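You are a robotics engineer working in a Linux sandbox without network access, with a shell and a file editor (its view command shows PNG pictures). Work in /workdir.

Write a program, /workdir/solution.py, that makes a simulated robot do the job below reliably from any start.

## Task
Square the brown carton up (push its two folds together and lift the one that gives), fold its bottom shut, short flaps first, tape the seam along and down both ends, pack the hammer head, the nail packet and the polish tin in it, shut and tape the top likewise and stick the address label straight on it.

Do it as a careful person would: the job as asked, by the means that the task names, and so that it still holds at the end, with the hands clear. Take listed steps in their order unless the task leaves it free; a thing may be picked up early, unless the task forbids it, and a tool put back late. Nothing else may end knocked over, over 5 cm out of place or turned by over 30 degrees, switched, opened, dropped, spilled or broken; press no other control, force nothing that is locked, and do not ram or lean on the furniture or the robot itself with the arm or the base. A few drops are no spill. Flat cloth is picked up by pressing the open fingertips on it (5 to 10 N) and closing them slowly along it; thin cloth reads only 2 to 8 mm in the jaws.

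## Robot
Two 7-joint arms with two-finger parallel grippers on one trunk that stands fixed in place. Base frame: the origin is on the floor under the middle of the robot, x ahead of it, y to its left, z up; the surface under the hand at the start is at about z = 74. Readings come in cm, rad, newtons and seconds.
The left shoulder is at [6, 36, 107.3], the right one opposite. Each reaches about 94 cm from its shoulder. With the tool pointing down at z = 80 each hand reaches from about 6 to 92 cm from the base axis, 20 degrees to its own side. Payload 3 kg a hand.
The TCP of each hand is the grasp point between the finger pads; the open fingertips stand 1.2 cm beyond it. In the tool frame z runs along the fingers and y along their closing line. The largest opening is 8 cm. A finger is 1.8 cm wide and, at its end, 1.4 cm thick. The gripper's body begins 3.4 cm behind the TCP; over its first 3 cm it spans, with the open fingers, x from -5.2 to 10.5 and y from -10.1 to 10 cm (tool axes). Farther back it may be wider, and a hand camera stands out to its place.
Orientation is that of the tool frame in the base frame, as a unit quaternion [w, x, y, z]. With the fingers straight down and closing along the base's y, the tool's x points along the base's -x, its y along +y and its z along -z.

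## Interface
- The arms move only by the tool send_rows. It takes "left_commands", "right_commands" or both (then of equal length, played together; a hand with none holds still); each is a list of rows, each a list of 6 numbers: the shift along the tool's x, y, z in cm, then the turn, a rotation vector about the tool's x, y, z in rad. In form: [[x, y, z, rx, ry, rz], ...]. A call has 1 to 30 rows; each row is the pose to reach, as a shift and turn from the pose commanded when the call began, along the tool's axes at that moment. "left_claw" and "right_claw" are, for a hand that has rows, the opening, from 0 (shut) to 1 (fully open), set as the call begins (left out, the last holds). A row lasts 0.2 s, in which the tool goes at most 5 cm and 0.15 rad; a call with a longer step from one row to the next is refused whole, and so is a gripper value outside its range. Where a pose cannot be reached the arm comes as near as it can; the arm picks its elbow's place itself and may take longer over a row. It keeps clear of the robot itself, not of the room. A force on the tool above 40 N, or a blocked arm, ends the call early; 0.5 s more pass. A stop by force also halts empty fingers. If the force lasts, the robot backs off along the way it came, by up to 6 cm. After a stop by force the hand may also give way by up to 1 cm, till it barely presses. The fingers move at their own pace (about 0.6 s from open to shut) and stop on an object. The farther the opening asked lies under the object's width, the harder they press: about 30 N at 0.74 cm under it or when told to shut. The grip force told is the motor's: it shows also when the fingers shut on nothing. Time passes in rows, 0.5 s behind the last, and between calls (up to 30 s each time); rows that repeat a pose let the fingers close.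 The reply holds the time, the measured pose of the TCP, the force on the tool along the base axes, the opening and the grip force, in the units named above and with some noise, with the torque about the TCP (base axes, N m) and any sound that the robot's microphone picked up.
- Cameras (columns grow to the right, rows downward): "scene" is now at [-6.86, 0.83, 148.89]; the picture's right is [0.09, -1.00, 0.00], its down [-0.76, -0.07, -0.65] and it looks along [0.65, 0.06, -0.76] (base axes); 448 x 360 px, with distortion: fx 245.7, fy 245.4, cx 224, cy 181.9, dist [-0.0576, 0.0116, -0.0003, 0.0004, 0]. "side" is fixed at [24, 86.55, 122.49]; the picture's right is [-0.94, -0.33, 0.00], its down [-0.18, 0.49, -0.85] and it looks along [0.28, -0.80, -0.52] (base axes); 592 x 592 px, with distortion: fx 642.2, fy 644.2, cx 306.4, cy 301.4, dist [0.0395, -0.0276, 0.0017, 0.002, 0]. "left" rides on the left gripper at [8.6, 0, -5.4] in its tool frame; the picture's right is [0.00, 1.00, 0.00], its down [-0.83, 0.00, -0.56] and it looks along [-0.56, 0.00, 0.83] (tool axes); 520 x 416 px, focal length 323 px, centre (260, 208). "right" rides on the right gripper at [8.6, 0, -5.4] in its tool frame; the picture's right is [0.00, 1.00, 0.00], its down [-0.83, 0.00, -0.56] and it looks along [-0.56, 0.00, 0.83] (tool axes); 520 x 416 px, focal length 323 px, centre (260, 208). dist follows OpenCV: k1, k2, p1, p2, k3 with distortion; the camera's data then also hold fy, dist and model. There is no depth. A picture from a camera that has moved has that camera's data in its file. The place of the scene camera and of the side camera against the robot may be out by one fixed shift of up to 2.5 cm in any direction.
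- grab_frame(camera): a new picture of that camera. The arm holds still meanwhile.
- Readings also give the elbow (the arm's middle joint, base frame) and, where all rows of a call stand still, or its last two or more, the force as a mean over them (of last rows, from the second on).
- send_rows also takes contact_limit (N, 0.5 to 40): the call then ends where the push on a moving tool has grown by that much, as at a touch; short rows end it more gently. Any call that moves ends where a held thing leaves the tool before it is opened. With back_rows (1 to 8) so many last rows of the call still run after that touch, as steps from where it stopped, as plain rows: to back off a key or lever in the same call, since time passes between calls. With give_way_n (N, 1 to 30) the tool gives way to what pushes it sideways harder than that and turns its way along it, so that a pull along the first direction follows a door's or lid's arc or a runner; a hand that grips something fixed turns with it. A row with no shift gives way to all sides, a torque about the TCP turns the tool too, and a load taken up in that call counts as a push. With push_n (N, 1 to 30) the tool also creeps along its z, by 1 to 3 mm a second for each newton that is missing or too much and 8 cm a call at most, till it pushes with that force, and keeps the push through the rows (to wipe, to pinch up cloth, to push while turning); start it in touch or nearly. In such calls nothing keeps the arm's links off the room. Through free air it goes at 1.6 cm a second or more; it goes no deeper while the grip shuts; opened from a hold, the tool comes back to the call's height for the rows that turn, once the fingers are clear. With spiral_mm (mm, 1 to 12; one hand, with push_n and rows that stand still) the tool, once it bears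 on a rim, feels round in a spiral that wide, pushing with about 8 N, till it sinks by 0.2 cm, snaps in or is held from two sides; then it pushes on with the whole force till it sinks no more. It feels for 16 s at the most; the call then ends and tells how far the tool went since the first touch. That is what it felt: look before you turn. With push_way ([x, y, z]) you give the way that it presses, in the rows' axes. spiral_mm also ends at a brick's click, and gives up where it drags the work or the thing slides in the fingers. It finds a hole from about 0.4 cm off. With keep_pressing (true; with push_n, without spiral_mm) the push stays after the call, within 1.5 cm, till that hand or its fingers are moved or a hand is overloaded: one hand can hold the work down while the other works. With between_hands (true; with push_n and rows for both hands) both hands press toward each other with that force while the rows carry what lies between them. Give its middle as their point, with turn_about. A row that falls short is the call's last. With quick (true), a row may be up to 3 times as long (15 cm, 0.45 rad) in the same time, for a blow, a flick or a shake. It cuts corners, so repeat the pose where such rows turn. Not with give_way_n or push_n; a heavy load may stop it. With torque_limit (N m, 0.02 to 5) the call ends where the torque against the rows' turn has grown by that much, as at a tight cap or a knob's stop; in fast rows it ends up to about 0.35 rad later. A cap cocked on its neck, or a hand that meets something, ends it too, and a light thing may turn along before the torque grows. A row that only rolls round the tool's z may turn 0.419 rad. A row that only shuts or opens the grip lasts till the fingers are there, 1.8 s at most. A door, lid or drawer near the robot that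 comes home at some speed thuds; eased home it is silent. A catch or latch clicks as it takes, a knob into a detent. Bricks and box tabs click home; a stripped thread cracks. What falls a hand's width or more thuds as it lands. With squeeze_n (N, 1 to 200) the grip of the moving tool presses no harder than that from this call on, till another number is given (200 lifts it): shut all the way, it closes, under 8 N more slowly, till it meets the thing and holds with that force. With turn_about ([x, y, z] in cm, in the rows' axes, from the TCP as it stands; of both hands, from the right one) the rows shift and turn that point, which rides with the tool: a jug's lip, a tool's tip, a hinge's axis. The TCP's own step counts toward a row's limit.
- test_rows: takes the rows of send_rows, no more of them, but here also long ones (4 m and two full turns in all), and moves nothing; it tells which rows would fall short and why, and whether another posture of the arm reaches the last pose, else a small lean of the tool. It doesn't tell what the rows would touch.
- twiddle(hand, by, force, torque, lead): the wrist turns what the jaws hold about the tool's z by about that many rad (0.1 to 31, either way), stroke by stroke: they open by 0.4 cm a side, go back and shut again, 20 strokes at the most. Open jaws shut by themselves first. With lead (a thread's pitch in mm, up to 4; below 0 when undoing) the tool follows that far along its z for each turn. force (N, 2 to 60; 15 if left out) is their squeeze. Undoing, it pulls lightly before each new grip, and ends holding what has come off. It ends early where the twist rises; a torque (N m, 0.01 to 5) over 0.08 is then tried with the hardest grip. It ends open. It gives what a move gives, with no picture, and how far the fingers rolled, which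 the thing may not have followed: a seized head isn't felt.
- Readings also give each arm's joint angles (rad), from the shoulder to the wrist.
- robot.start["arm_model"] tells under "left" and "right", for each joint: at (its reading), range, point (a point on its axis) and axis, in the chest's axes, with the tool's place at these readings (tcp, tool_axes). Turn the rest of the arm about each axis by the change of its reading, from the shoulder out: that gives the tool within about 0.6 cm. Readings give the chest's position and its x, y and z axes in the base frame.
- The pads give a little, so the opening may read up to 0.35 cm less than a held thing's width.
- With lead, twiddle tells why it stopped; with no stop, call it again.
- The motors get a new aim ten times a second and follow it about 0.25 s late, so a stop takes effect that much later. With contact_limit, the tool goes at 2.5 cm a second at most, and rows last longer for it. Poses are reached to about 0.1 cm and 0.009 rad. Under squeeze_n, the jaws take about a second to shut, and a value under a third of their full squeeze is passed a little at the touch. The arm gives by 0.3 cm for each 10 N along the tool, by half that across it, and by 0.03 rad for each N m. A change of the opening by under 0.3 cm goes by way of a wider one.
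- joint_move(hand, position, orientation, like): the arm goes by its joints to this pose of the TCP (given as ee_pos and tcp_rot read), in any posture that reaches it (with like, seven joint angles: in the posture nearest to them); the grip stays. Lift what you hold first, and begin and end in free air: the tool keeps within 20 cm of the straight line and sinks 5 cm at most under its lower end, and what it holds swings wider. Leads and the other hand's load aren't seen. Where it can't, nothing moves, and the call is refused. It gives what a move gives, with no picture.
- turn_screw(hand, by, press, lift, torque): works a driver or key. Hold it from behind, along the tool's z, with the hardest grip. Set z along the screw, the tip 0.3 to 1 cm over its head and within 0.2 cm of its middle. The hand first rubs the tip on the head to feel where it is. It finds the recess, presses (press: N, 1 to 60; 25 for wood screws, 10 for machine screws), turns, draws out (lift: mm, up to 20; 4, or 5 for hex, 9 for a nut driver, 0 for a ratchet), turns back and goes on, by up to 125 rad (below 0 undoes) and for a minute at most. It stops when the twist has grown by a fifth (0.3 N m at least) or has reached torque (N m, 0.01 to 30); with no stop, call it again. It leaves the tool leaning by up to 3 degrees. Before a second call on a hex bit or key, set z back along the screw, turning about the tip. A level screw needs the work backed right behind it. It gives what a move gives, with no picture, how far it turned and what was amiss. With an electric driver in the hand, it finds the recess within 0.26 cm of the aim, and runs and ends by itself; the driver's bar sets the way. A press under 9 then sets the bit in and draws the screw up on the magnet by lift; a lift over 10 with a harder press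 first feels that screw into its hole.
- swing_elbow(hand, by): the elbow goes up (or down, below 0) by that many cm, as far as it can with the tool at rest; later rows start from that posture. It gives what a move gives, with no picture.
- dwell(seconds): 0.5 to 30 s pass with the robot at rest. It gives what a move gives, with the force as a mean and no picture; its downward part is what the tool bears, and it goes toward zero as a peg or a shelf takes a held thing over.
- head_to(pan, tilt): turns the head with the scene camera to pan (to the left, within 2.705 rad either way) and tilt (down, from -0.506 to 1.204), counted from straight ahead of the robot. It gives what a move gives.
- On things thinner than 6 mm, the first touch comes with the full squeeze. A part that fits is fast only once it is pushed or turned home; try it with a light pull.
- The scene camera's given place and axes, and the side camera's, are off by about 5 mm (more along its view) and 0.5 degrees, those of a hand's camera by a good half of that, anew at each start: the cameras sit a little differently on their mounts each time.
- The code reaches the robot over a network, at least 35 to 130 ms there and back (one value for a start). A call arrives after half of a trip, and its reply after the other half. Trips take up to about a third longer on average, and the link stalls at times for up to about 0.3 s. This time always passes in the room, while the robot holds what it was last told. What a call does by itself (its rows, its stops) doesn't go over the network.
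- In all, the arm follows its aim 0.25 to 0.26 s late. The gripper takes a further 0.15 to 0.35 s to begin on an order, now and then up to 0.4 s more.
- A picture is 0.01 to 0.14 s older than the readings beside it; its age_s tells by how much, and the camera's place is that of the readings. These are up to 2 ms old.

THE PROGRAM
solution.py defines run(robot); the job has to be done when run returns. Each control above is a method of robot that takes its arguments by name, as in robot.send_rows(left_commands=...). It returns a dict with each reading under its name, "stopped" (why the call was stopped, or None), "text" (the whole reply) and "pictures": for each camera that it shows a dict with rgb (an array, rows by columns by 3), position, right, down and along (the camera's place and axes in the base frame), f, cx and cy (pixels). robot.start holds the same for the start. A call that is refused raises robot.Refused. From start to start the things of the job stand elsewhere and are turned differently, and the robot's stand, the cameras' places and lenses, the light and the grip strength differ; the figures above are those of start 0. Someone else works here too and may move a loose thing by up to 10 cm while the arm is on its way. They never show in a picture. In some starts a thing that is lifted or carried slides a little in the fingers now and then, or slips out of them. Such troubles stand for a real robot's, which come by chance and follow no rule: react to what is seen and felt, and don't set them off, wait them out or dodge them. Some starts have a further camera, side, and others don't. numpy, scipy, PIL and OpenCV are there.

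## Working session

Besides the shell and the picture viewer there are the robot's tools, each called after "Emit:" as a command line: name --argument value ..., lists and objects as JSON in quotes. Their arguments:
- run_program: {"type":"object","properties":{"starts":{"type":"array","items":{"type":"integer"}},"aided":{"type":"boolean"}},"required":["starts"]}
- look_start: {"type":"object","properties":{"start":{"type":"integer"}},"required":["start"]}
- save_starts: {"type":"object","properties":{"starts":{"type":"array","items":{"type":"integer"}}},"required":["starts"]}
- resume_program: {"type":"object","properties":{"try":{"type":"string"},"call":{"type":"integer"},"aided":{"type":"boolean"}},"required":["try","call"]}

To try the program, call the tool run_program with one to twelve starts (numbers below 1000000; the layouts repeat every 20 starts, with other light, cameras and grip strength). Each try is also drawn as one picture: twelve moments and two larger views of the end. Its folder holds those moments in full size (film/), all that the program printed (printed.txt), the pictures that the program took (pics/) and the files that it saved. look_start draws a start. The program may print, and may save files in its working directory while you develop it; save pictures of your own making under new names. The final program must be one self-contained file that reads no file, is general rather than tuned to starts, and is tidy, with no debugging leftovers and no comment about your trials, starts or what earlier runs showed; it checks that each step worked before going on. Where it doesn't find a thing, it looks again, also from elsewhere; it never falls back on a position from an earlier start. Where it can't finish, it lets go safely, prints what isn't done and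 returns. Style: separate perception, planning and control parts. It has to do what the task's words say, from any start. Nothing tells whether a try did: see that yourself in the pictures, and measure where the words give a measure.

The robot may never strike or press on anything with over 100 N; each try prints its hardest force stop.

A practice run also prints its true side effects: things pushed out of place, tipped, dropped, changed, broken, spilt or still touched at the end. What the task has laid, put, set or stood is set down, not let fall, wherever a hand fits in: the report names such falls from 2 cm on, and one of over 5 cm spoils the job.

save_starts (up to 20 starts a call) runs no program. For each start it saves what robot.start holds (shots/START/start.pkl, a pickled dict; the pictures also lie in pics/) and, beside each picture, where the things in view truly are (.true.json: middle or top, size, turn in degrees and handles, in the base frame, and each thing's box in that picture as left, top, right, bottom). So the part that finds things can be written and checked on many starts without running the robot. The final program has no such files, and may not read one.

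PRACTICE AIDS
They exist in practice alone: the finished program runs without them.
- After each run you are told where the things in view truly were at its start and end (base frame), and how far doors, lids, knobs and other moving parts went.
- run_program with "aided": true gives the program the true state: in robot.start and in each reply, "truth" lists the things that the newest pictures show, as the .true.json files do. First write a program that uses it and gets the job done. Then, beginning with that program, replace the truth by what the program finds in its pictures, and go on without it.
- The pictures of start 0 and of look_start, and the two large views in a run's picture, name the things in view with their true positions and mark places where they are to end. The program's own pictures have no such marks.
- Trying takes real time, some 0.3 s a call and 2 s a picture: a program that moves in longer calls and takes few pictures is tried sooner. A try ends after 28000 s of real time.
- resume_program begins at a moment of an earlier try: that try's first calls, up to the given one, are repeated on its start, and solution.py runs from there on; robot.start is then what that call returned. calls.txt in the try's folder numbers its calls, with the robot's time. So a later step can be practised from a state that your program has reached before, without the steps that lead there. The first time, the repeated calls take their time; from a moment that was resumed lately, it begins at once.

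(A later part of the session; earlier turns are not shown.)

```bash
cd /workdir; cat src/e_control.py; cat tmp/ed.py
```

```text
# ======================================================================================================
# Control
# ======================================================================================================

class Trouble(Exception):
    """A step did not go as planned."""


class Short(Trouble):
    """An arm could not reach a pose."""


class Hands:
    """Moves the two hands along lists of poses and keeps track of what they were last told."""

    ROWS_PER_CALL = 30
    STIFFNESS = 33.0        # N for each cm that a hand gives
    TWIST = 0.03            # rad that it gives for each N m

    def __init__(self, robot):
        self.robot = robot
        self.reading = robot.start
        self.aim = {hand: self.pose(hand) for hand in SIDE}

    def pose(self, hand):
        w, x, y, z = self.reading[hand + '_tcp_rot']
        return vec(*self.reading[hand + '_ee_pos']), Rotation.from_quat([x, y, z, w]).as_matrix()

    def force(self, hand):
        return vec(*self.reading[hand + '_ft_force'])

    def torque(self, hand):
        return vec(*self.reading[hand + '_ft_torque'])

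    def load(self, *hands):
        return max(np.linalg.norm(self.force(hand)) for hand in hands)

    def width(self, hand):
        return self.reading[hand + '_grip_width']

    def heard(self, sound):
        return any(sound in line for line in self.reading['text'].splitlines() if line.startswith('heard'))

    def view(self, hand):
        return View.of(hand, self.robot.grab_frame(camera=hand)['pictures'][hand])

    def wait(self, seconds):
        self._order('dwell', seconds=seconds)

    def unloaded_pose(self, hand):
        """The measured pose less what the hand gives under its load."""
        position, axes = self.pose(hand)
        if self.load(hand) < 2.5:
            return position, axes
        twist = Rotation.from_rotvec(-self.TWIST * self.torque(hand)).as_matrix()
        return position - self.force(hand) / self.STIFFNESS, twist @ axes

    def move(self, frame=BASE, step=4.5, swing=0.14, hold=1, opening=None, limits=None, **ways):
        """Move hands together through their poses (left=[...], right=[...]), given in a frame.

        step (cm) and swing (rad) bound a row, hold rows end the move, opening (cm) is set as it begins and limits go
        to send_rows. Returns whether a contact limit ended the move; any other stop raises Trouble.
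        """
        limits, corrected = limits or {}, False
        ways = {hand: [frame.pose(pose) for pose in way] for hand, way in ways.items()}
        claws = {} if opening is None else {hand + '_claw': float(np.clip(opening / FULL_OPENING, 0, 1)) for hand in ways}
        while True:
            paths = self._paths(ways, step, swing, hold)
            part = {hand: path[:self.ROWS_PER_CALL] for hand, path in paths.items()}
            self._order('send_rows', **{hand + '_commands': self._rows(hand, poses) for hand, poses in part.items()}, **claws, **limits)
            stopped = self.reading['stopped']
            strayed = [hand for hand, poses in part.items() if not self._arrive(hand, poses[-1], limits.get('push_way'))]
            if stopped and 'contact_limit' in limits and 'as much as was asked' in self.reading['text']:
                return True
            if stopped:
                raise Trouble(f'a move was stopped ({stopped})')
            if strayed and (limits or corrected):
                raise Short('an arm fell short')
            if not strayed and len(paths[next(iter(paths))]) <= self.ROWS_PER_CALL:
                return False
            ways, corrected = {hand: path[self.ROWS_PER_CALL:] or path[-1:] for hand, path in paths.items()}, bool(strayed)

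    def go(self, hand, *poses, **options):
        return self.move(**options, **{hand: poses})

    def shift(self, hand, *offsets, frame=BASE, **options):
        """Move one hand by offsets from its aim, along a frame's axes."""
        return self.go(hand, *[shifted(self.aim[hand], frame.axes @ offset) for offset in offsets], **options)

    def travel(self, height, frame=BASE, opening=None, hold=1, **goals):
        """Bring hands to their goals by way of a height (base frame). Arms that get stuck up there go on by their joints."""
        ways = {hand: travel_way(hand, self.aim[hand], frame.pose(goal), height) for hand, goal in goals.items()}
        try:
            self.move(opening=opening, hold=hold, **ways)
        except Short:
            if min(self.aim[hand][0][2] for hand in ways) < height - 4:
                raise
            for hand, way in ways.items():
                self.go_by_joints(hand, way[-2])
            self.move(hold=hold, **{hand: way[-2:] for hand, way in ways.items()})

    def grip(self, hand, opening, rows=5):
        self.go(hand, opening=opening, hold=rows)

    def touch(self, hand, pose, force, frame=BASE, step=0.4):
        """Move toward a pose until the hand meets something; returns whether it did."""
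        return self.go(hand, pose, frame=frame, step=step, limits={'contact_limit': force})

    def push(self, force, way=-EZ, frame=BASE, keep=False, hold=5, step=0.6, swing=0.05, **ways):
        """Go through poses, or stand, while pressing with a force; way is along the frame's axes."""
        limits = {'push_n': force, 'push_way': (self.aim[next(iter(ways))][1].T @ frame.axes @ way).tolist()}
        self.move(frame, step, swing, hold, limits={**limits, 'keep_pressing': True} if keep else limits, **ways)

    def go_by_joints(self, hand, pose):
        """Take an arm through free air to a pose in an easy posture, if it can get there."""
        x, y, z, w = Rotation.from_matrix(pose[1]).as_quat().tolist()
        with contextlib.suppress(Trouble):
            self._order('joint_move', hand=hand, position=pose[0].tolist(), orientation=[w, x, y, z], like=Arm.EASY.tolist())
        self.aim[hand] = self.pose(hand)

    def unwind(self, hand):
        """Bring an arm that stands in free air back to an easy posture if it has wound itself up."""
        if np.abs(vec(*self.reading[hand + '_joint angles'])[[2, 4]]).max() > 0.5:
            self.go_by_joints(hand, self.aim[hand])

    def _order(self, control, **arguments):
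        try:
            self.reading = getattr(self.robot, control)(**arguments)
        except self.robot.Refused as refusal:
            raise Trouble(f'a move was refused ({refusal})') from refusal

    def _paths(self, ways, step, swing, hold):
        paths = {hand: [] for hand in ways}
        last = {hand: self.aim[hand] for hand in ways}
        for k in range(max(len(way) for way in ways.values())):
            goal = {hand: way[k] if k < len(way) else last[hand] for hand, way in ways.items()}
            count = max(steps_needed(last[hand], goal[hand], step, swing) for hand in ways)
            for hand in ways:
                paths[hand] += [between(last[hand], goal[hand], share) for share in np.linspace(0, 1, count + 1)[1:]]
            last = goal
        return {hand: path + [last[hand]] * hold for hand, path in paths.items()}

    def _rows(self, hand, poses):
        position, axes = self.aim[hand]
        return [(axes.T @ (p - position)).tolist() + rotation_between(axes, r).tolist() for p, r in poses]

    def _arrive(self, hand, goal, push_way):
        """Bring the aim up to date after a call, so that it does not drift; returns whether the hand came to its goal."""
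        position, axes = self.unloaded_pose(hand)
        if push_way is not None:
            way = self.aim[hand][1] @ push_way
            goal = shifted(goal, way * (way @ (position - goal[0])))
        load = self.load(hand)
        arrived = (np.linalg.norm(position - goal[0]) < 0.9 + 0.03 * load
                   and np.linalg.norm(rotation_between(axes, goal[1])) < 0.06 + 0.003 * load)
        trust = 1.0 if self.reading['stopped'] or not arrived else 0.4 * (load < 2.5)
        self.aim[hand] = between(goal, (position, axes), trust)
        return arrived
def sub(f,a,b):
    f='/workdir/src/'+{'a':'a_geometry','b':'b_models','c':'c_perception','d':'d_planning','e':'e_control','f':'f_job'}.get(f,f)+'.py'
    s=open(f).read(); assert s.count(a)==1,(f,a[:60],s.count(a)); open(f,'w').write(s.replace(a,b))
def between(f,a,z,b):
    """replace from the start of a up to (not including) z"""
    g='/workdir/src/'+{'a':'a_geometry','b':'b_models','c':'c_perception','d':'d_planning','e':'e_control','f':'f_job'}.get(f,f)+'.py'
    s=open(g).read(); assert s.count(a)==1,(f,a[:60],s.count(a)); i=s.index(a); k=s.index(z,i+len(a)) if z else len(s); open(g,'w').write(s[:i]+b+s[k:])
```

```bash
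cd /workdir; sed -n 1,360p src/f_job.py
```

```text
# ======================================================================================================
# The job
# ======================================================================================================

def check(condition, complaint):
    if not condition:
        raise Trouble(complaint)


class Job:
    """The steps of the job, each of which looks first, acts and then checks its result."""

    def __init__(self, robot):
        self.hands = Hands(robot)
        self.first_views = [View.of(hand, picture) for hand, picture in robot.start['pictures'].items() if hand in SIDE]
        self.arms = {hand: Arm(robot.start['arm_model'][hand], vec(*robot.start['chest position'])) for hand in SIDE}
        self.cameras = self.table = self.site = self.carton = None
        self.expected = None    # the state that the carton is being brought into
        self.pinning = False    # whether the left hand is holding the flaps down
        self.places = {}        # the frame of each thing that lies on the table
        self.held = None        # the hand that carries something, that thing and the pose for putting it back
        self.seat = Seat()
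        self.rests = {}         # where each thing lay that was taken up and is not back yet

    def steps(self):
        return [('find the things', self.survey),
                ('square the carton up', self.square_up),
                ('stand the carton on its top', self.stand_up),
                ('fold the short bottom flaps', self.fold_short_flaps),
                ('turn the seam into reach', self.spin),
                ('shut and tape the bottom', self.shut_and_tape),
                ('turn the carton upright', self.overturn),
                ('spread the long top flaps', self.splay),
                *[(f'pack the {item.name}', lambda item=item: self.pack(item)) for item in ITEMS],
                ('fold the short top flaps', self.fold_short_flaps),
                ('shut and tape the top', self.shut_and_tape),
                ('stick the label on', self.label)]

    # ---- looking

    @property
    def height(self):
        """The height at which the hands pass over the carton and the small things."""
        tops = [np.vstack(carton.bulk)[:, 2].max() for carton in (self.carton, self.expected) if carton]
        return max([TABLE_HEIGHT + FEEDER_TOP] + tops) + HEADROOM

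    @property
    def free_arms(self):
        return {hand: arm for hand, arm in self.arms.items() if hand == 'right' or not self.pinning}

    def view(self, hand):
        return self.cameras.develop(self.hands.view(hand))

    def parts(self, *leaving_out):
        """The parts of all that is on the table or will be put back on it, but for some things."""
        parts = [part for thing, place in (*self.places.items(), *self.rests.items()) if thing not in leaving_out for part in place.place(thing.bulk)]
        return parts + (self.carton.bulk if self.carton and FLAT not in leaving_out else [])

    def obstacles(self, *leaving_out, also=()):
        return Obstacles([*self.parts(*leaving_out), *PEDESTALS, *also])

    def point_cameras(self, frame, poses):
        """Bring the hands that are free as near to their poses as they can get, each on its own side; returns those hands."""
        poses = {hand: pose for hand, pose in poses.items() if hand in self.free_arms}
        for hand, pose in poses.items():
            if SIDE[hand] * (self.hands.aim[hand][0] - frame.origin)[1] < -12:
                self.hands.travel(self.height, frame, **{hand: pose})
        with contextlib.suppress(Short):
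            self.hands.travel(self.height, frame, FULL_OPENING, hold=3, **poses)
        return list(poses)

    def photograph(self, viewpoints):
        middle = Frame(vec(0, 6, TABLE_HEIGHT))
        return [self.hands.view(hand) for numbers in viewpoints for hand in self.point_cameras(middle, survey_poses(*numbers))]

    def find(self, thing, views, reach=None):
        """Look for a thing in some views, within a reach of its last place or anywhere, and note where it is."""
        allowed = on_table(self.table) & (within(self.places[thing], reach) if reach else True)
        arguments = (views, TABLE_HEIGHT, self.parts(thing), allowed)
        found = (find_feeder(*arguments) if thing is FEEDER else find_flat(*arguments, self.places.get(FLAT)) if thing is FLAT
                 else find_thing(thing, *arguments))
        if found:
            self.places[thing] = found
        return found

    def find_again(self, thing, views):
        """Look for a thing near its last place, and then all over the table."""
        found = self.find(thing, views, 14)
        for viewpoints in (SURVEY, SECOND_SURVEY):
            if not found:
                views = views + [self.cameras.develop(view) for view in self.photograph(viewpoints)]
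                found = self.find(thing, views)
        check(found, f'the {thing.name} is not to be seen')
        return found

    def look_out(self):
        """Views from opposite corners of the site, by the hands that are free."""
        hands = self.point_cameras(lookout_frame(self.site), lookout_poses())
        for hand in hands:
            self.hands.unwind(hand)
        return [self.view(hand) for hand in hands]

    def look_at_carton(self, *alternatives):
        """Find the carton as it should be now, as it was, or in one of some other states; returns the views."""
        guesses, views = [guess for guess in (self.expected, self.carton, *alternatives) if guess], self.look_out()
        known = hand_parts(self.hands.pose('left'), self.hands.width('left')) if self.pinning else ()
        found = find_carton(views, guesses, known)
        if not found:
            views += [self.cameras.develop(view) for view in self.photograph(SURVEY)]
            found = find_carton(views, guesses, known)
        check(found, 'the carton does not look as it should')
        self.carton, self.expected = found, None
        return views

    def sees_inside(self, item):
        """Look down into the carton for an item."""
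        pose = self.carton.frame.pose(viewpoint((-3, 0, 33), 0, 20))
        self.make_way('left', pose)
        self.hands.travel(self.height, opening=FULL_OPENING, hold=3, left=pose)
        return coloured_area([self.view('left')], item.colour, self.carton.frame.moved(3.5 * EZ), LENGTH / 2 - 1, WIDTH / 2 - 1) > 9

    def survey(self):
        views, wanted = list(self.first_views), (LEAFLET, FEEDER, GUN, FLAT, TIN, PACKET, HAMMER)
        for viewpoints in (SURVEY, SECOND_SURVEY):
            views += self.photograph(viewpoints)
            self.cameras, self.places = Cameras(views, TABLE_HEIGHT), {}
            developed = [self.cameras.develop(view) for view in views]
            self.table = find_table(developed, TABLE_HEIGHT)
            missing = [thing.name for thing in wanted if not self.find(thing, developed)]
            if not missing:
                break
        check(not missing, 'not found: ' + ', '.join(missing))

    def choose_site(self, work, yaws, movable):
        """Choose the best frame for some work: clear of what must stay put and, if that can be, of movable things and near
        the carton. Returns its room (1 is ample)."""
        near = self.carton.frame if self.carton else self.places[FLAT]
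        loose = [Obstacles(self.places[thing].place(thing.bulk)) for thing in movable]

        def cost(frame):
            return 0.005 * frame.gap(near) + 0.1 * sum(thing.clearance(frame.to_base(work.low_space)) < 1.3 for thing in loose)

        self.site, room = work.best_frame(self.arms, Obstacles(self.parts(FLAT, *movable)), self.table, yaws, cost)
        return room

    # ---- handling loose things

    def make_way(self, hand, goal):
        """Park the other hand if it stands near the way to a goal."""
        other, = set(SIDE) - {hand}
        if not self.pinning and SIDE[hand] * (goal[0] - self.hands.aim[other][0])[1] < 33:
            aside = np.clip(SIDE[other] * goal[0][1] + 34, 54, 68)
            self.hands.travel(self.height, **{other: (vec(44, aside * SIDE[other], TABLE_HEIGHT + 35), upright())})

    def approach(self, thing, plan, height):
        """Bring a hand over a thing until it has seen it stay in place. plan() gives the hand, its pose and maybe more."""
        for _ in range(4):
            planned = plan()
            check(planned, f'no hand gets at the {thing.name}')
            hand, pose, *more = planned
            before = self.places[thing]
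            self.make_way(hand, pose)
            over = overlooking(thing, pose, height)
            self.hands.travel(self.height, opening=FULL_OPENING, hold=3, **{hand: over})
            now = self.find_again(thing, [self.view(hand)]).nearest_turn(before, min(thing.period, 180) if thing in ITEMS else 360)
            if before.gap(now) < 1.2 and abs(now.yaw - before.yaw) < 10 and np.allclose(self.hands.aim[hand][0], over[0], atol=1):
                return hand, now.pose(before.local_pose(pose)), *more
        raise Trouble(f'the {thing.name} does not stay in one place')

    def pick_up(self, thing, height):
        """Grasp a thing on the table, after dragging it to where a hand gets at it if need be; returns that hand."""
        def grasp():
            return plan_grasps(thing, [self.places[thing]], self.obstacles(thing), self.free_arms)[0]

        def plan():
            if not grasp():
                self.clear_away([GUN] if thing is GUN else [item for item in ITEMS if item in self.places], self.site.origin[None], self.carton.bulk)
            return grasp()

        hand, pose = self.approach(thing, plan, height)
        self.hands.go(hand, shifted(pose, 4.5 * EZ), opening=grasp_opening(thing))
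        check(not self.hands.touch(hand, pose, 6, step=0.6), f'the fingers met something beside the {thing.name}')
        self.hands.grip(hand, 0)
        check(min(grasp_width(thing), thing.size[2]) - 0.6 < self.hands.width(hand) < grasp_width(thing) + 0.6, f'the {thing.name} is not in the fingers')
        self.held = hand, thing, self.rests.setdefault(thing, self.places[thing]).pose(self.places[thing].local_pose(pose))
        return hand

    def set_down(self, hand, pose):
        """Lower what a hand holds until it, or the hand, is borne, and let go."""
        self.hands.touch(hand, shifted(pose, -1.5 * EZ), 3)
        self.hands.grip(hand, self.hands.width(hand) + 1.0, 4)
        self.held = None
        self.hands.shift(hand, 14 * EZ)

    def put_back(self):
        hand, thing, pose = self.held
        self.hands.go(hand, shifted(pose, 18 * EZ), shifted(pose, 2.5 * EZ), hold=3)
        self.set_down(hand, pose)
        self.places[thing] = self.rests[thing]

    def drag(self, thing, plan):
        """Drag a thing under the fingertips; plan() gives the hand, its pose and the shift."""
        hand, pose, shift = self.approach(thing, plan, 15 if thing is GUN else 13)
        if thing is GUN:
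            self.rests.setdefault(GUN, self.places[GUN])
        self.make_way(hand, shifted(pose, shift))
        self.hands.go(hand, shifted(pose, 0.8 * EZ), opening=DRAG_OPENING)
        self.hands.push(8, **{hand: []})
        with contextlib.suppress(Trouble):     # the look that follows tells how far the thing came
            self.hands.push(8, step=1.0, hold=2, **{hand: [shifted(self.hands.aim[hand], shift)]})
        self.places[thing] = Frame(self.places[thing].origin + (self.hands.aim[hand][0] - pose[0]) * (1, 1, 0), self.places[thing].yaw)
        self.hands.shift(hand, 3 * EZ, (15 if thing is GUN else 13) * EZ)
        self.hands.grip(hand, FULL_OPENING)
        self.find_again(thing, [self.view(hand)])

    def clear_away(self, things, space, bulk):
        """Drag things out of a space (points), to where a hand can lift them beside some bulk. Returns whether any needed it."""
        def good(thing, places, spare, *ignored):
            grasps = plan_grasps(thing, places, self.obstacles(FLAT, thing, *ignored, also=bulk), self.free_arms, spare)
            return [grasp and Obstacles(place.place(thing.bulk)).clearance(space) > 1 + 1.5 * spare for place, grasp in zip(places, grasps)]

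        def plan(thing, *ignored):
            plans = (plan_drag(thing, self.places[thing], self.obstacles(thing, *ignored), self.table, self.free_arms,
                               lambda places: good(thing, places, spare, *ignored)) for spare in (0.9, 0.3))
            return next(filter(None, plans), None)

        for drags in range(9):
            misplaced = [thing for thing in things if not good(thing, [self.places[thing]], 0)[0]]
            if not misplaced:
                return drags > 0
            thing = max(misplaced, key=lambda thing: self.places[thing].gap(self.site))
            if not plan(thing):
                others = [item for item in ITEMS if item in things and item is not thing]
                past_others = plan(thing, *others)
                check(past_others, f'there is no free place for the {thing.name}')
                body = self.places[thing].to_base(1.5 * cloud(thing.bulk))
                self.clear_away(others, np.vstack([space, *[body + share * past_others[2] for share in np.linspace(0, 1, 9)]]), bulk)
            self.drag(thing, lambda: plan(thing))
        raise Trouble('the things stay in the way')

    # ---- squaring up

    def lay_out(self):
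        """Slide the flat carton to a site with room for opening it, after clearing the way there."""
        work, yaws = squaring_work(), (-15, -10, -5, 0)
        if self.choose_site(work, yaws, ITEMS) < 0.45:
            self.choose_site(work, yaws, (*ITEMS, GUN))
        for _ in range(5):
            flat = self.places[FLAT]
            turn = wrap(self.site.yaw - flat.yaw)
            in_place = flat.gap(self.site) < 0.9 and abs(turn) < 3
            goal = flat if in_place else Frame(self.site.origin, flat.yaw + np.clip(turn, -100, 100))
            way, swept = plan_slide(flat, goal, self.parts(FLAT, *ITEMS), self.parts(FLAT, LEAFLET, FEEDER, GUN), self.table)
            self.clear_away((*ITEMS, GUN), np.vstack([swept, self.site.to_base(work.low_space)]), [])
            if self.find_again(FLAT, self.look_out()).gap(flat) > 1.2:
                continue
            if in_place:
                return
            self.slide(self.places[FLAT], way)
            self.find_again(FLAT, self.look_out())
        raise Trouble('the flat carton did not follow the fingers')

    def slide(self, flat, way):
        hands = self.hands
        hands.travel(self.height, flat, 2.5, **sliding_poses(way[-1].yaw - flat.yaw, 2.2))
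        hands.push(8, left=[], right=[])
        for first in range(0, len(way), 20):
            grip, part = {hand: flat.local_pose(hands.aim[hand]) for hand in SIDE}, way[first:first + 20]
            hands.push(8, step=2.0, swing=0.1, hold=2, **together(*[held_at(frame, grip) for frame in part]))
            flat = self.places[FLAT] = part[-1]

    def break_open(self, flat):
        """Push the flat carton's folds together and lift the right one, which gives."""
        hands = self.hands
        hands.travel(self.height, flat, 4.8, **fold_grip(1.1, 0.8))
        hands.move(flat, step=0.4, **together(fold_grip(1.1), fold_grip(0.5)))
        hands.move(flat, step=0.15, hold=3, **together(fold_grip(-0.3)))
        check(2 < hands.load('left', 'right') < 24, 'the folds are not between the fingers')
        slack = (10 - hands.load('left', 'right')) * FOLD_GIVE
        hands.move(flat, step=0.15, **together(fold_grip(-0.3 - slack)))
        hands.shift('right', 1.2 * EZ, step=0.3)
        hands.move(flat, step=0.1, hold=5, **together(opening_poses(*OPENING[0, :-1], 1.22 + slack)))
        hands.move(flat, step=0.15, **together(opening_poses(*OPENING[0])))
        self.expected = Carton(flat, (30,))
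        hands.move(flat, hold=3, **opening_way(OPENING[:4]))
        check(1.5 < hands.load('left', 'right') < 15, 'the fold did not give')

    def square_up(self):
        """Open the carton and bend its walls past square, since they spring back."""
        hands = self.hands
        if self.carton:
            middle = self.site.to_local(self.carton.frame.origin)[1]
            flat, keys = self.carton.frame.moved(-middle * EY), reopening_keys(self.carton.bends[0], middle)
            hands.travel(self.height, flat, 4.8, **opening_poses(*keys[0, :-1], -1.5))
            hands.move(flat, step=0.3, **together(opening_poses(*keys[0])))
        else:
            self.lay_out()
            flat, keys = self.places[FLAT], OPENING[3:]
            self.break_open(flat)
            del self.places[FLAT]
        self.expected = Carton(flat.moved(LYING_PLACE), (84,))
        hands.move(flat, hold=3, **opening_way(keys))
        hands.wait(25)
        hands.move(flat, hold=3, **opening_way(EASING))
        hands.move(step=0.6, **{hand: [shifted(hands.aim[hand], flat.axes @ by)] for hand, by in (('left', (0, 5, 3)), ('right', (0, -6, 0)))})
        self.look_at_carton()
        check(72 < self.carton.bends[0] < 105, 'the carton is not square')

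    def turn_over(self, grip, middle, result, end, heights, opening):
        """Squeeze the carton at the height of its middle, turn it as grip says at some heights, and set it down in an end frame."""
        hands, squeeze = self.hands, -0.5
        start, end = self.carton.frame.moved(middle * EZ), end.moved(result.stance.middle * EZ)
        hands.travel(self.height, start, opening, **grip(0, 1.8))
        hands.move(start, step=0.3, hold=3, **together(grip(0, squeeze)))
        check(6 < hands.load('left', 'right') < 25, 'the carton is not between the hands')
        self.expected, frames = result, [start.toward(end, share) for share in np.linspace(0, 1, len(heights))]
        hands.move(step=1.5, swing=0.1, hold=2, **together(*[
            held_at(Frame(vec(*frame.origin[:2], TABLE_HEIGHT + height), frame.yaw), grip(share, squeeze))
            for frame, share, height in zip(frames, np.linspace(0, 1, len(heights)), heights)]))
        hands.move(end.moved(EZ), step=1.5, **together(grip(1, squeeze)))
        hands.move(end, step=0.4, hold=2, **together(grip(1, squeeze)))
        hands.move(end, step=0.6, **together(grip(1, 1.0), held_at(Frame(5 * EZ), grip(1, 2.5))))
        self.look_at_carton()

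    def stand_up(self):
        if self.carton.stance is None:
            shares, end = np.linspace(0, 1, 10), self.site.moved(STANDING_PLACE)
            self.turn_over(standing_grip, FLANK, Carton(end.moved(turn=-90), OPEN, BOTTOM_UP), end,
                           FLANK + 1 + 4.3 * shares + 3 * sin(180 * shares), 4.4)
        check(self.carton.stance is BOTTOM_UP, 'the carton does not stand')

    def overturn(self):
        self.look_at_carton()
        if self.carton.stance is BOTTOM_UP:
            self.turn_over(overturning_grip, BOTTOM_UP.middle, Carton(self.site, OPEN, UPRIGHT), self.site.moved(0.1 * EZ),
                           17.5 - 2.5 * np.linspace(0, 1, 21) ** 3, FULL_OPENING)
        check(self.carton.stance is UPRIGHT, 'the carton is not upright')

    # ---- folding

    def sweep(self, poses, *keys, **options):
        """Move through poses(angle, reach) for some (angle, reach) keys."""
        return self.hands.move(self.carton.frame, step=1.0, hold=2, **options, **together(*[poses(*key) for key in keys]))

    def fold_short_flaps(self):
        """Bend the short flaps far past level and hold them, so that they stay level when let go."""
        def poses(angle, reach):
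            return short_flap_poses(self.carton.stance, angle, reach)

        self.expected = replace(self.carton, bends=self.carton.bends[:2] + (88,))
        self.hands.travel(self.height, self.carton.frame, FULL_OPENING, **poses(-15, 5.5))
        self.sweep(poses, (0, 5), (30, 4.5), (60, 4), (90, 3.3), (110, 3.2), (128, 3.2))
        for angle in range(136, 169, 8):
            self.sweep(poses, (angle, 3.2))
            if self.hands.load('left', 'right') > 12:
                break
        self.hands.wait(15)
        self.sweep(poses, (110, 3), (70, 3), (30, 5))
```

```bash
cd /workdir; sed -n 361,700p src/f_job.py
```

```text
        self.hands.move(**{hand: [shifted(self.hands.aim[hand], by) for by in ((0, 0, 5), (0, 10 * side, 8))] for hand, side in SIDE.items()})
        self.look_at_carton()
        check(self.carton.bends[2] > 65, 'the short flaps did not stay folded')

    def spin(self):
        """Turn the carton on the table by one of its long flaps."""
        work = seam_work()
        self.choose_site(work, (-5, 0, 5, 10, 15), ITEMS)
        hands, start, end = self.hands, self.carton.frame, self.site
        swept = [start.toward(end, share).to_base(cloud([box((-END, END), (-FLANK, FLANK), (1,))])) for share in np.linspace(0, 1, 9)]
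        if self.clear_away(ITEMS, np.vstack([*swept, end.to_base(work.low_space)]), Carton(end, SPREAD, UPRIGHT).bulk):
            self.look_at_carton()
            start = self.carton.frame
        self.make_way('left', start.pose(flap_pinch(10)))
        hands.travel(self.height, start, 4, left=flap_pinch(10))
        check(not hands.touch('left', flap_pinch(5.1), 4, start), 'the fingers met the flap')
        hands.grip('left', 0)
        check(0.1 < hands.width('left') < 1, 'the flap is not in the fingers')
        self.expected = replace(self.carton, frame=end)
        hands.go('left', *[start.toward(end, share).pose(flap_pinch(5.1)) for share in np.linspace(0, 1, 9)], swing=0.08, hold=2)
        hands.grip('left', 3.2, 4)
        self.look_at_carton()
        check(abs(self.carton.frame.yaw - end.yaw) < 10 and self.carton.frame.gap(end) < 3, 'the carton did not turn with its flap')

    def splay(self):
        """Bend the long flaps outward until they stay level, so that a hand can reach deep into the carton."""
        self.expected = replace(self.carton, bends=SPREAD)
        self.hands.travel(self.height, self.carton.frame, 4, **splaying_poses(10, 9))
        self.sweep(splaying_poses, (10, 6), (-10, 5.5), (-30, 5), *[(angle, 4.2) for angle in range(-50, -156, -15)])
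        self.hands.wait(10)
        self.sweep(splaying_poses, *[(angle, 4.5) for angle in range(-140, -49, 15)], (-40, 9))
        self.look_at_carton()
        check(max(self.carton.bends[:2]) < -70, 'the long flaps did not stay spread')

    def fold_long_flaps(self, *which):
        """Raise the long flaps on the sides of some hands if they are spread, fold them and hold them down."""
        def raising(*key):
            return {hand: raising_poses(*key)[hand] for hand in which}

        def folding(*key):
            return {hand: long_flap_poses(self.carton.stance, *key)[hand] for hand in which}

        bends = dict(zip(SIDE, self.carton.bends))
        self.expected = replace(self.carton, bends=(*{**bends, **dict.fromkeys(which, AJAR[0])}.values(), AJAR[2]))
        start = min(bends[hand] for hand in which)
        if start < -50:
            self.hands.travel(self.height, self.carton.frame, 4, **raising(SPREAD[0], 8))
            self.sweep(raising, *[(angle, np.interp(angle, (-75, -40), (6.4, 5.5))) for angle in np.linspace(SPREAD[0], 8, 9)])
            self.hands.wait(5)
            self.sweep(raising, (-15, 5.5), (-35, 5.5), (-45, 8.5))
        start = np.clip(start, -20, 0) - 22
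        self.hands.travel(self.height, self.carton.frame, 1.0, **folding(start, 9))
        self.sweep(folding, (start, 5.5))
        jammed = self.sweep(folding, (-10, 5.5), (15, 5), (30, 5), (45, 5), (60, 5), (75, 4.6), limits={'contact_limit': 16})
        check(not jammed, 'the long flaps catch on the short ones')
        self.sweep(folding, (85, 4.2), (93, 4))
        self.hands.wait(10)
        self.carton, self.expected = self.expected, None

    def shut_long_flaps(self):
        """Fold both long flaps, and end with the left hand pressing on both, astride the seam."""
        hands, frame, stance = self.hands, self.carton.frame, self.carton.stance

        def straddle(*key):
            return {'left': straddling_pose(stance, *key)}

        if self.carton.bends[0] < -50:
            # The contents keep the short flaps from being creased enough to stay level, so one hand holds them down.
            hands.travel(self.height, frame, FULL_OPENING, left=holding_pose(3))
            hands.go('left', holding_pose(-0.7), frame=frame, step=0.8)
            self.fold_long_flaps('right')
            hands.push(12, keep=True, right=[])
            hands.shift('left', (0, 1, 3), (0, 9, 10), frame=frame)
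            self.fold_long_flaps('left')
        else:
            self.fold_long_flaps('left', 'right')
            hands.push(12, keep=True, right=[])
        hands.go('left', *[long_flap_poses(stance, *key)['left'] for key in ((60, 5), (30, 5), (0, 6), (-10, 8))], frame=frame, step=1.0)
        hands.travel(frame.origin[2] + stance.top + 10, frame, STRADDLE_OPENING, **straddle(-10, 8))
        self.sweep(straddle, (-5, 6), (20, 5.2), (40, 5), (60, 4.5), (75, 4.2), (88, 3.8))
        self.pin()
        check(abs(frame.to_local(hands.pose('left')[0])[2] - straddle(90, 3.8)['left'][0][2]) < 0.7, 'the long flaps do not lie flat')
        hands.shift('right', (1, -1, 3), (3, -8, 8), frame=frame)
        self.carton = replace(self.carton, bends=SHUT)

    def pin(self):
        self.hands.push(17, keep=True, left=[])
        self.pinning = True

    # ---- taping

    def roller(self):
        """The (x, z, tilt) at which the right hand means the gun's roller to be, in the carton's frame."""
        return self.seat.roller(self.carton.frame.local_pose(self.hands.aim['right']))

    def roll(self, *keys, force=None, **options):
        """Take the roller through (x, z, tilt) keys, pressing down if a force is given."""
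        poses, frame = [self.seat.pose(*key) for key in keys], self.carton.frame
        if force:
            return self.hands.push(force, frame=frame, **{'step': 0.5, 'hold': 3, **options}, right=poses)
        return self.hands.go('right', *poses, frame=frame, **{'step': 0.4, 'swing': 0.05, 'hold': 4, **options})

    def twist_gun(self, twist, key):
        """Take the roller to a key, with the hand turned on past the gun. A gun that hangs slides out a little as it is twisted."""
        self.seat = Seat(self.seat.slid + SLIDE * abs(twist - self.seat.twist) * cos(key[2]) ** 2, twist)
        self.roll(key)

    def drag_on_roller(self):
        return self.carton.frame.axes[:, 0] @ self.hands.force('right')

    def roll_along_wall(self, end, tilt, *heights):
        """Feel for the far (1) or the near (-1) wall and press the roller along it through some heights; returns the wall's x.

        The wall pries the handle open in a weak grip. The hand then turns on, which wedges the handle between the pads.
        """
        def moment():
            return 100 * self.carton.frame.axes[:, 1] @ self.hands.torque('right')

        unloaded = moment()
        met = self.hands.touch('right', self.seat.pose(self.roller()[0] - 3.2 * end, heights[0], tilt), 2.5, self.carton.frame, 0.25)
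        check(met, 'the roller does not meet the wall')
        touching, depth, twist = self.roller()[0], TAPE_PRESSURE * roller_give(tilt), 0.0
        for z in heights:
            for _ in range(6):
                self.twist_gun(end * twist, (touching - end * depth, z, tilt))
                pressure = end * np.average([self.drag_on_roller(), (moment() - unloaded) / self.seat.lever(tilt)[2]], weights=(1, 2))
                missing = TAPE_PRESSURE - pressure
                if -1.5 < missing < 0.6 or missing > 0 and twist == MOST_TWIST:
                    break
                if missing > 0 and depth == MOST_GIVE:
                    twist = min(twist + 5 * missing, MOST_TWIST)
                else:
                    depth = min(depth + missing * roller_give(tilt), MOST_GIVE)
            check(3.5 < pressure < 9, 'the roller does not bear on the wall')
        return touching - end * ROLLER_RADIUS

    def tape_far_end(self):
        """Roll up the far wall and over its edge; returns the edge's x."""
        top, low = self.carton.stance.top, leg_end(self.carton.stance)
        self.roll(*taping_keys(self.carton.stance)[:3], step=4, swing=0.12)
        edge = self.roll_along_wall(1, FAR_TILT, *np.linspace(low, top - 0.6, 4))
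        if self.seat.twist:
            self.twist_gun(0, self.roller())
        self.roll((self.roller()[0], top + 0.5, TOP_TILT), (edge + 0.1, top + 1.3, TOP_TILT), (edge, top + 1.8, TOP_TILT))
        for inward in (0.5, 1.0, 1.6):
            self.roll((self.roller()[0], top + 2, TOP_TILT), (edge - inward, top + 2, TOP_TILT), (edge - inward, top + 1.5, TOP_TILT), hold=1)
            self.roll((edge - inward, top + 1.5, TOP_TILT), force=7, hold=6)
            if self.drag_on_roller() < 1.8:
                return edge
        raise Trouble('the roller does not get over the far edge')

    def roll_on_top(self, x, tilt):
        """Roll along the seam; returns how much higher than it should the hand is there."""
        self.roll((x, self.roller()[1], tilt), force=7)
        surplus = self.roller()[1] + 0.2 - ROLLER_RADIUS - self.carton.stance.top
        check(abs(self.drag_on_roller()) < 3.5 and abs(surplus) < 2, 'the roller does not run on the seam')
        return surplus

    def tape_seam(self, edge):
        """Roll to the near edge. On the way the lid tells how far the gun has slid, and the left hand moves aside."""
        self.roll_on_top(7.5, TOP_TILT)
        self.seat = Seat(self.seat.slid + self.roll_on_top(5, TOP_TILT))
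        if self.carton.frame.to_local(self.hands.aim['left'][0])[1] < 3:
            self.hands.go('left', *steadying_way(self.carton.stance), frame=self.carton.frame, step=2)
            self.pin()
        self.roll_on_top(-3, -20)
        self.roll_on_top(edge + 1.2, EDGE_TILT)

    def tape_near_end(self, edge):
        """Roll off the near edge and down the wall, and tip the gun up until its blade cuts the tape."""
        top, low = self.carton.stance.top, leg_end(self.carton.stance)
        level, clear = self.roller()[1], edge - ROLLER_RADIUS - 0.8
        self.roll((edge - 0.6, level, EDGE_TILT), (clear, level, EDGE_TILT - 8), (clear, top - 1.4, NEAR_TILT))
        wall = self.roll_along_wall(-1, NEAR_TILT, top - 1.4, top - 0.7, low + 2, low + 0.3) + 0.4
        self.roll((self.roller()[0], low + 1, -55))
        for tilt in (-45, -41, -39, -37, -35, -34, -33, -32):
            self.roll(cutting_key(wall, low + 1, tilt), step=0.5, hold=2)
            if self.hands.heard('snap'):
                break
            wall += 0.1 * (3.5 + self.drag_on_roller())
        check(self.hands.heard('snap'), 'the tape was not cut')
        self.roll(*taping_keys(self.carton.stance)[-3:], step=3, swing=0.12, hold=1)
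        self.seat = Seat()

    def take_gun(self):
        """Pick up the gun wherever it lies, and hold it up near its own place."""
        self.pick_up(GUN, 17)
        (x, y, _), axes = self.held[2]
        height = TABLE_HEIGHT + self.carton.stance.top + 13
        self.hands.travel(height, hold=3, right=(vec(min(x, 62), y, height), axes))

    def run_gun(self):
        self.look_at_carton()
        self.take_gun()
        near_edge = self.tape_far_end() - 2 * END
        self.tape_seam(near_edge)
        self.tape_near_end(near_edge)

    def return_gun(self):
        if not self.held:
            self.take_gun()
        over = overlooking(GUN, self.held[2], 17)
        self.put_back()
        self.hands.go('right', over, opening=FULL_OPENING, hold=4)
        home, now = self.rests[GUN], self.find_again(GUN, [self.view('right')])
        check(home.gap(now) < 3 and abs(wrap(now.yaw - home.yaw)) < 15, 'the tape gun is not back in its place')
        del self.rests[GUN]

    def shut_and_tape(self):
        if self.carton.bends == SHUT:
            self.hands.travel(self.height, self.carton.frame, STRADDLE_OPENING, left=shifted(straddling_pose(self.carton.stance, 90, 3.8), 0.6 * EZ))
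            self.pin()
        else:
            self.shut_long_flaps()
        self.persist('run the tape gun over the seam', self.run_gun, self.free_hand)
        self.persist('put the tape gun back', self.return_gun, self.free_hand)
        self.hands.shift('left', (0, 2, 4), frame=self.carton.frame)
        self.pinning = False
        self.look_at_carton()
        for hand in self.point_cameras(self.carton.frame, end_viewpoints(self.carton.stance)):
            seam, leg = measure_tape(self.view(hand), self.carton, SIDE[hand])
            self.note('tape', hand, round(seam, 2), round(leg, 2))
            check(seam > 0.85 and leg > 0.75, 'the tape does not run along the seam and down both ends')

    def note(self, *what):
        pass

    # ---- packing

    def bring(self, item):
        """Carry an item into the carton and set it down there."""
        hands, frame = self.hands, self.carton.frame
        hand = self.pick_up(item, 13)
        x, y, yaw = PACKING[item]
        aside = frame.to_local(hands.aim[hand][0])[1]
        height = CARRY_HEIGHT if abs(aside) > 15 else CARRY_HEIGHT + 7
        hands.travel(TABLE_HEIGHT + height, frame, **{hand: (vec(x, np.sign(aside) * 16, height), upright(yaw))})
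        hands.go(hand, *[(vec(x, y, z), upright(yaw)) for z in (height, UPRIGHT.top - 1)], frame=frame, step=3, hold=3)
        check(hands.width(hand) > 2, f'the {item.name} slipped out')
        self.set_down(hand, frame.pose((vec(x, y, UPRIGHT.top - 3), upright(yaw))))

    def pack(self, item):
        if not (item in self.rests and self.sees_inside(item)):
            self.bring(item)
            check(self.sees_inside(item), f'the {item.name} is not in the carton')
        self.look_at_carton()
        del self.places[item], self.rests[item]

    # ---- labelling

    def label(self):
        hands = self.hands
        hand, _ = self.approach(FEEDER, lambda: ('left', self.places[FEEDER].pose((vec(-4, 0, FEEDER_TOP), upright()))), 11)
        feeder, frame = self.places[FEEDER], self.carton.frame
        around, held = label_scoop()
        hands.travel(TABLE_HEIGHT + 20, feeder, 2.2, left=shifted(around, (-3.5, 0, 0)))
        hands.go('left', around, frame=feeder, step=0.8, hold=2)
        hands.go('left', around, held, frame=feeder, step=0.35, hold=4, opening=0)
        hands.shift('left', (0.3, 0, 2), (1.5, 0, 5), (2, 0, 10), frame=feeder, step=0.5, hold=2)
        hands.travel(TABLE_HEIGHT + 22, frame, left=label_laying_pose(5.9, 8))
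        hands.go('left', *[label_laying_pose(*key) for key in ((6.3, 5.8), (7.2, 4.5), (7.8, 3.5))], frame=frame, step=0.4, hold=2)
        check(coloured_area([self.view('left')], LABEL.colour, frame.moved(LABEL_PLACE + 3 * EX), 2, 3) > 5, 'the label is not in the fingers')
        hands.travel(self.height, frame, DRAG_OPENING, right=shifted(label_pinning_pose(5), (0, -2, 0)))
        hands.go('right', label_pinning_pose(0.8), frame=frame, step=1.5)
        hands.push(6, keep=True, right=[])
        hands.grip('left', 1.6, 4)
        hands.shift('left', (-1, 0.5, 0), (-2.5, 1.5, 0), (-4, 4, 1), frame=frame, step=0.4)
        hands.shift('right', 4 * EZ, step=1.5)
        hands.travel(self.height, lookout_frame(self.site), FULL_OPENING, left=lookout_poses()['left'])
        for x in (3.3, 1.1, -1.1, -3.3):
            hands.travel(frame.origin[2] + UPRIGHT.top + 5, frame, 1.6, right=tip_at(LABEL_PLACE + vec(x, 0, 0.6), upright()))
            hands.push(6, right=[])
        views = self.look_at_carton()
        frame = self.carton.frame
        label = find_thing(LABEL, views, frame.origin[2] + UPRIGHT.top, (), within(frame, 11))
        check(label, 'the label is not on the carton')
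        self.note('label', frame.to_local(label.origin), wrap(label.yaw - frame.yaw, 180))
        check(abs(wrap(label.yaw - frame.yaw, 180)) < 5, 'the label is not straight')

    # ---- trying again

    def persist(self, name, step, recover):
        """Try a step up to three times, with a recovery before each new try."""
        for tried in range(3):
            try:
                if tried:
                    recover()
                return step()
            except Trouble as trouble:
                print(f'Trying to {name}: {trouble}.')
        raise Trouble(f'three tries to {name} failed')

    def free_hand(self):
        """Put back what a hand still carries."""
        if self.held and self.hands.width(self.held[0]) > 1:
            hand = self.held[0]
            if self.seat.twist:
                self.twist_gun(0, self.roller())
            x, _, z = self.hands.aim[hand][0] - self.site.origin * EX
            away = np.clip(x / 6, -2, 2)
            self.hands.shift(hand, (away, 0, 1), (away, 0, max(self.height + 13 - z, 9)), step=2)
            self.put_back()
        self.held, self.seat = None, Seat()

    def let_go(self):
        """Put back what a hand still carries and draw both hands out of the work."""
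        self.free_hand()
        self.pinning = False
        with contextlib.suppress(Short):
            self.hands.move(step=1.0, **{hand: [shifted(pose, -4 * pose[1][:, 2])] for hand, pose in self.hands.aim.items()})

    def recover(self):
        """Let go, and see what state the carton is in."""
        self.let_go()
        last = self.carton or self.expected
        if last:
            states = LYING_STATES if not last.stance else (AJAR,) if last.bends == SHUT else ()
            self.look_at_carton(*[replace(last, bends=bends) for bends in states])
            if not self.carton.stance and self.carton.bends[0] < 12:
                self.places[FLAT], self.carton = self.carton.frame, None


def run(robot):
    job = Job(robot)
    steps = job.steps()
    try:
        while steps:
            job.persist(*steps[0], job.recover)
            del steps[0]
    except Trouble:
        print('Not done: ' + '; '.join(name for name, _ in steps) + '.')
        with contextlib.suppress(Trouble):
            job.let_go()
```

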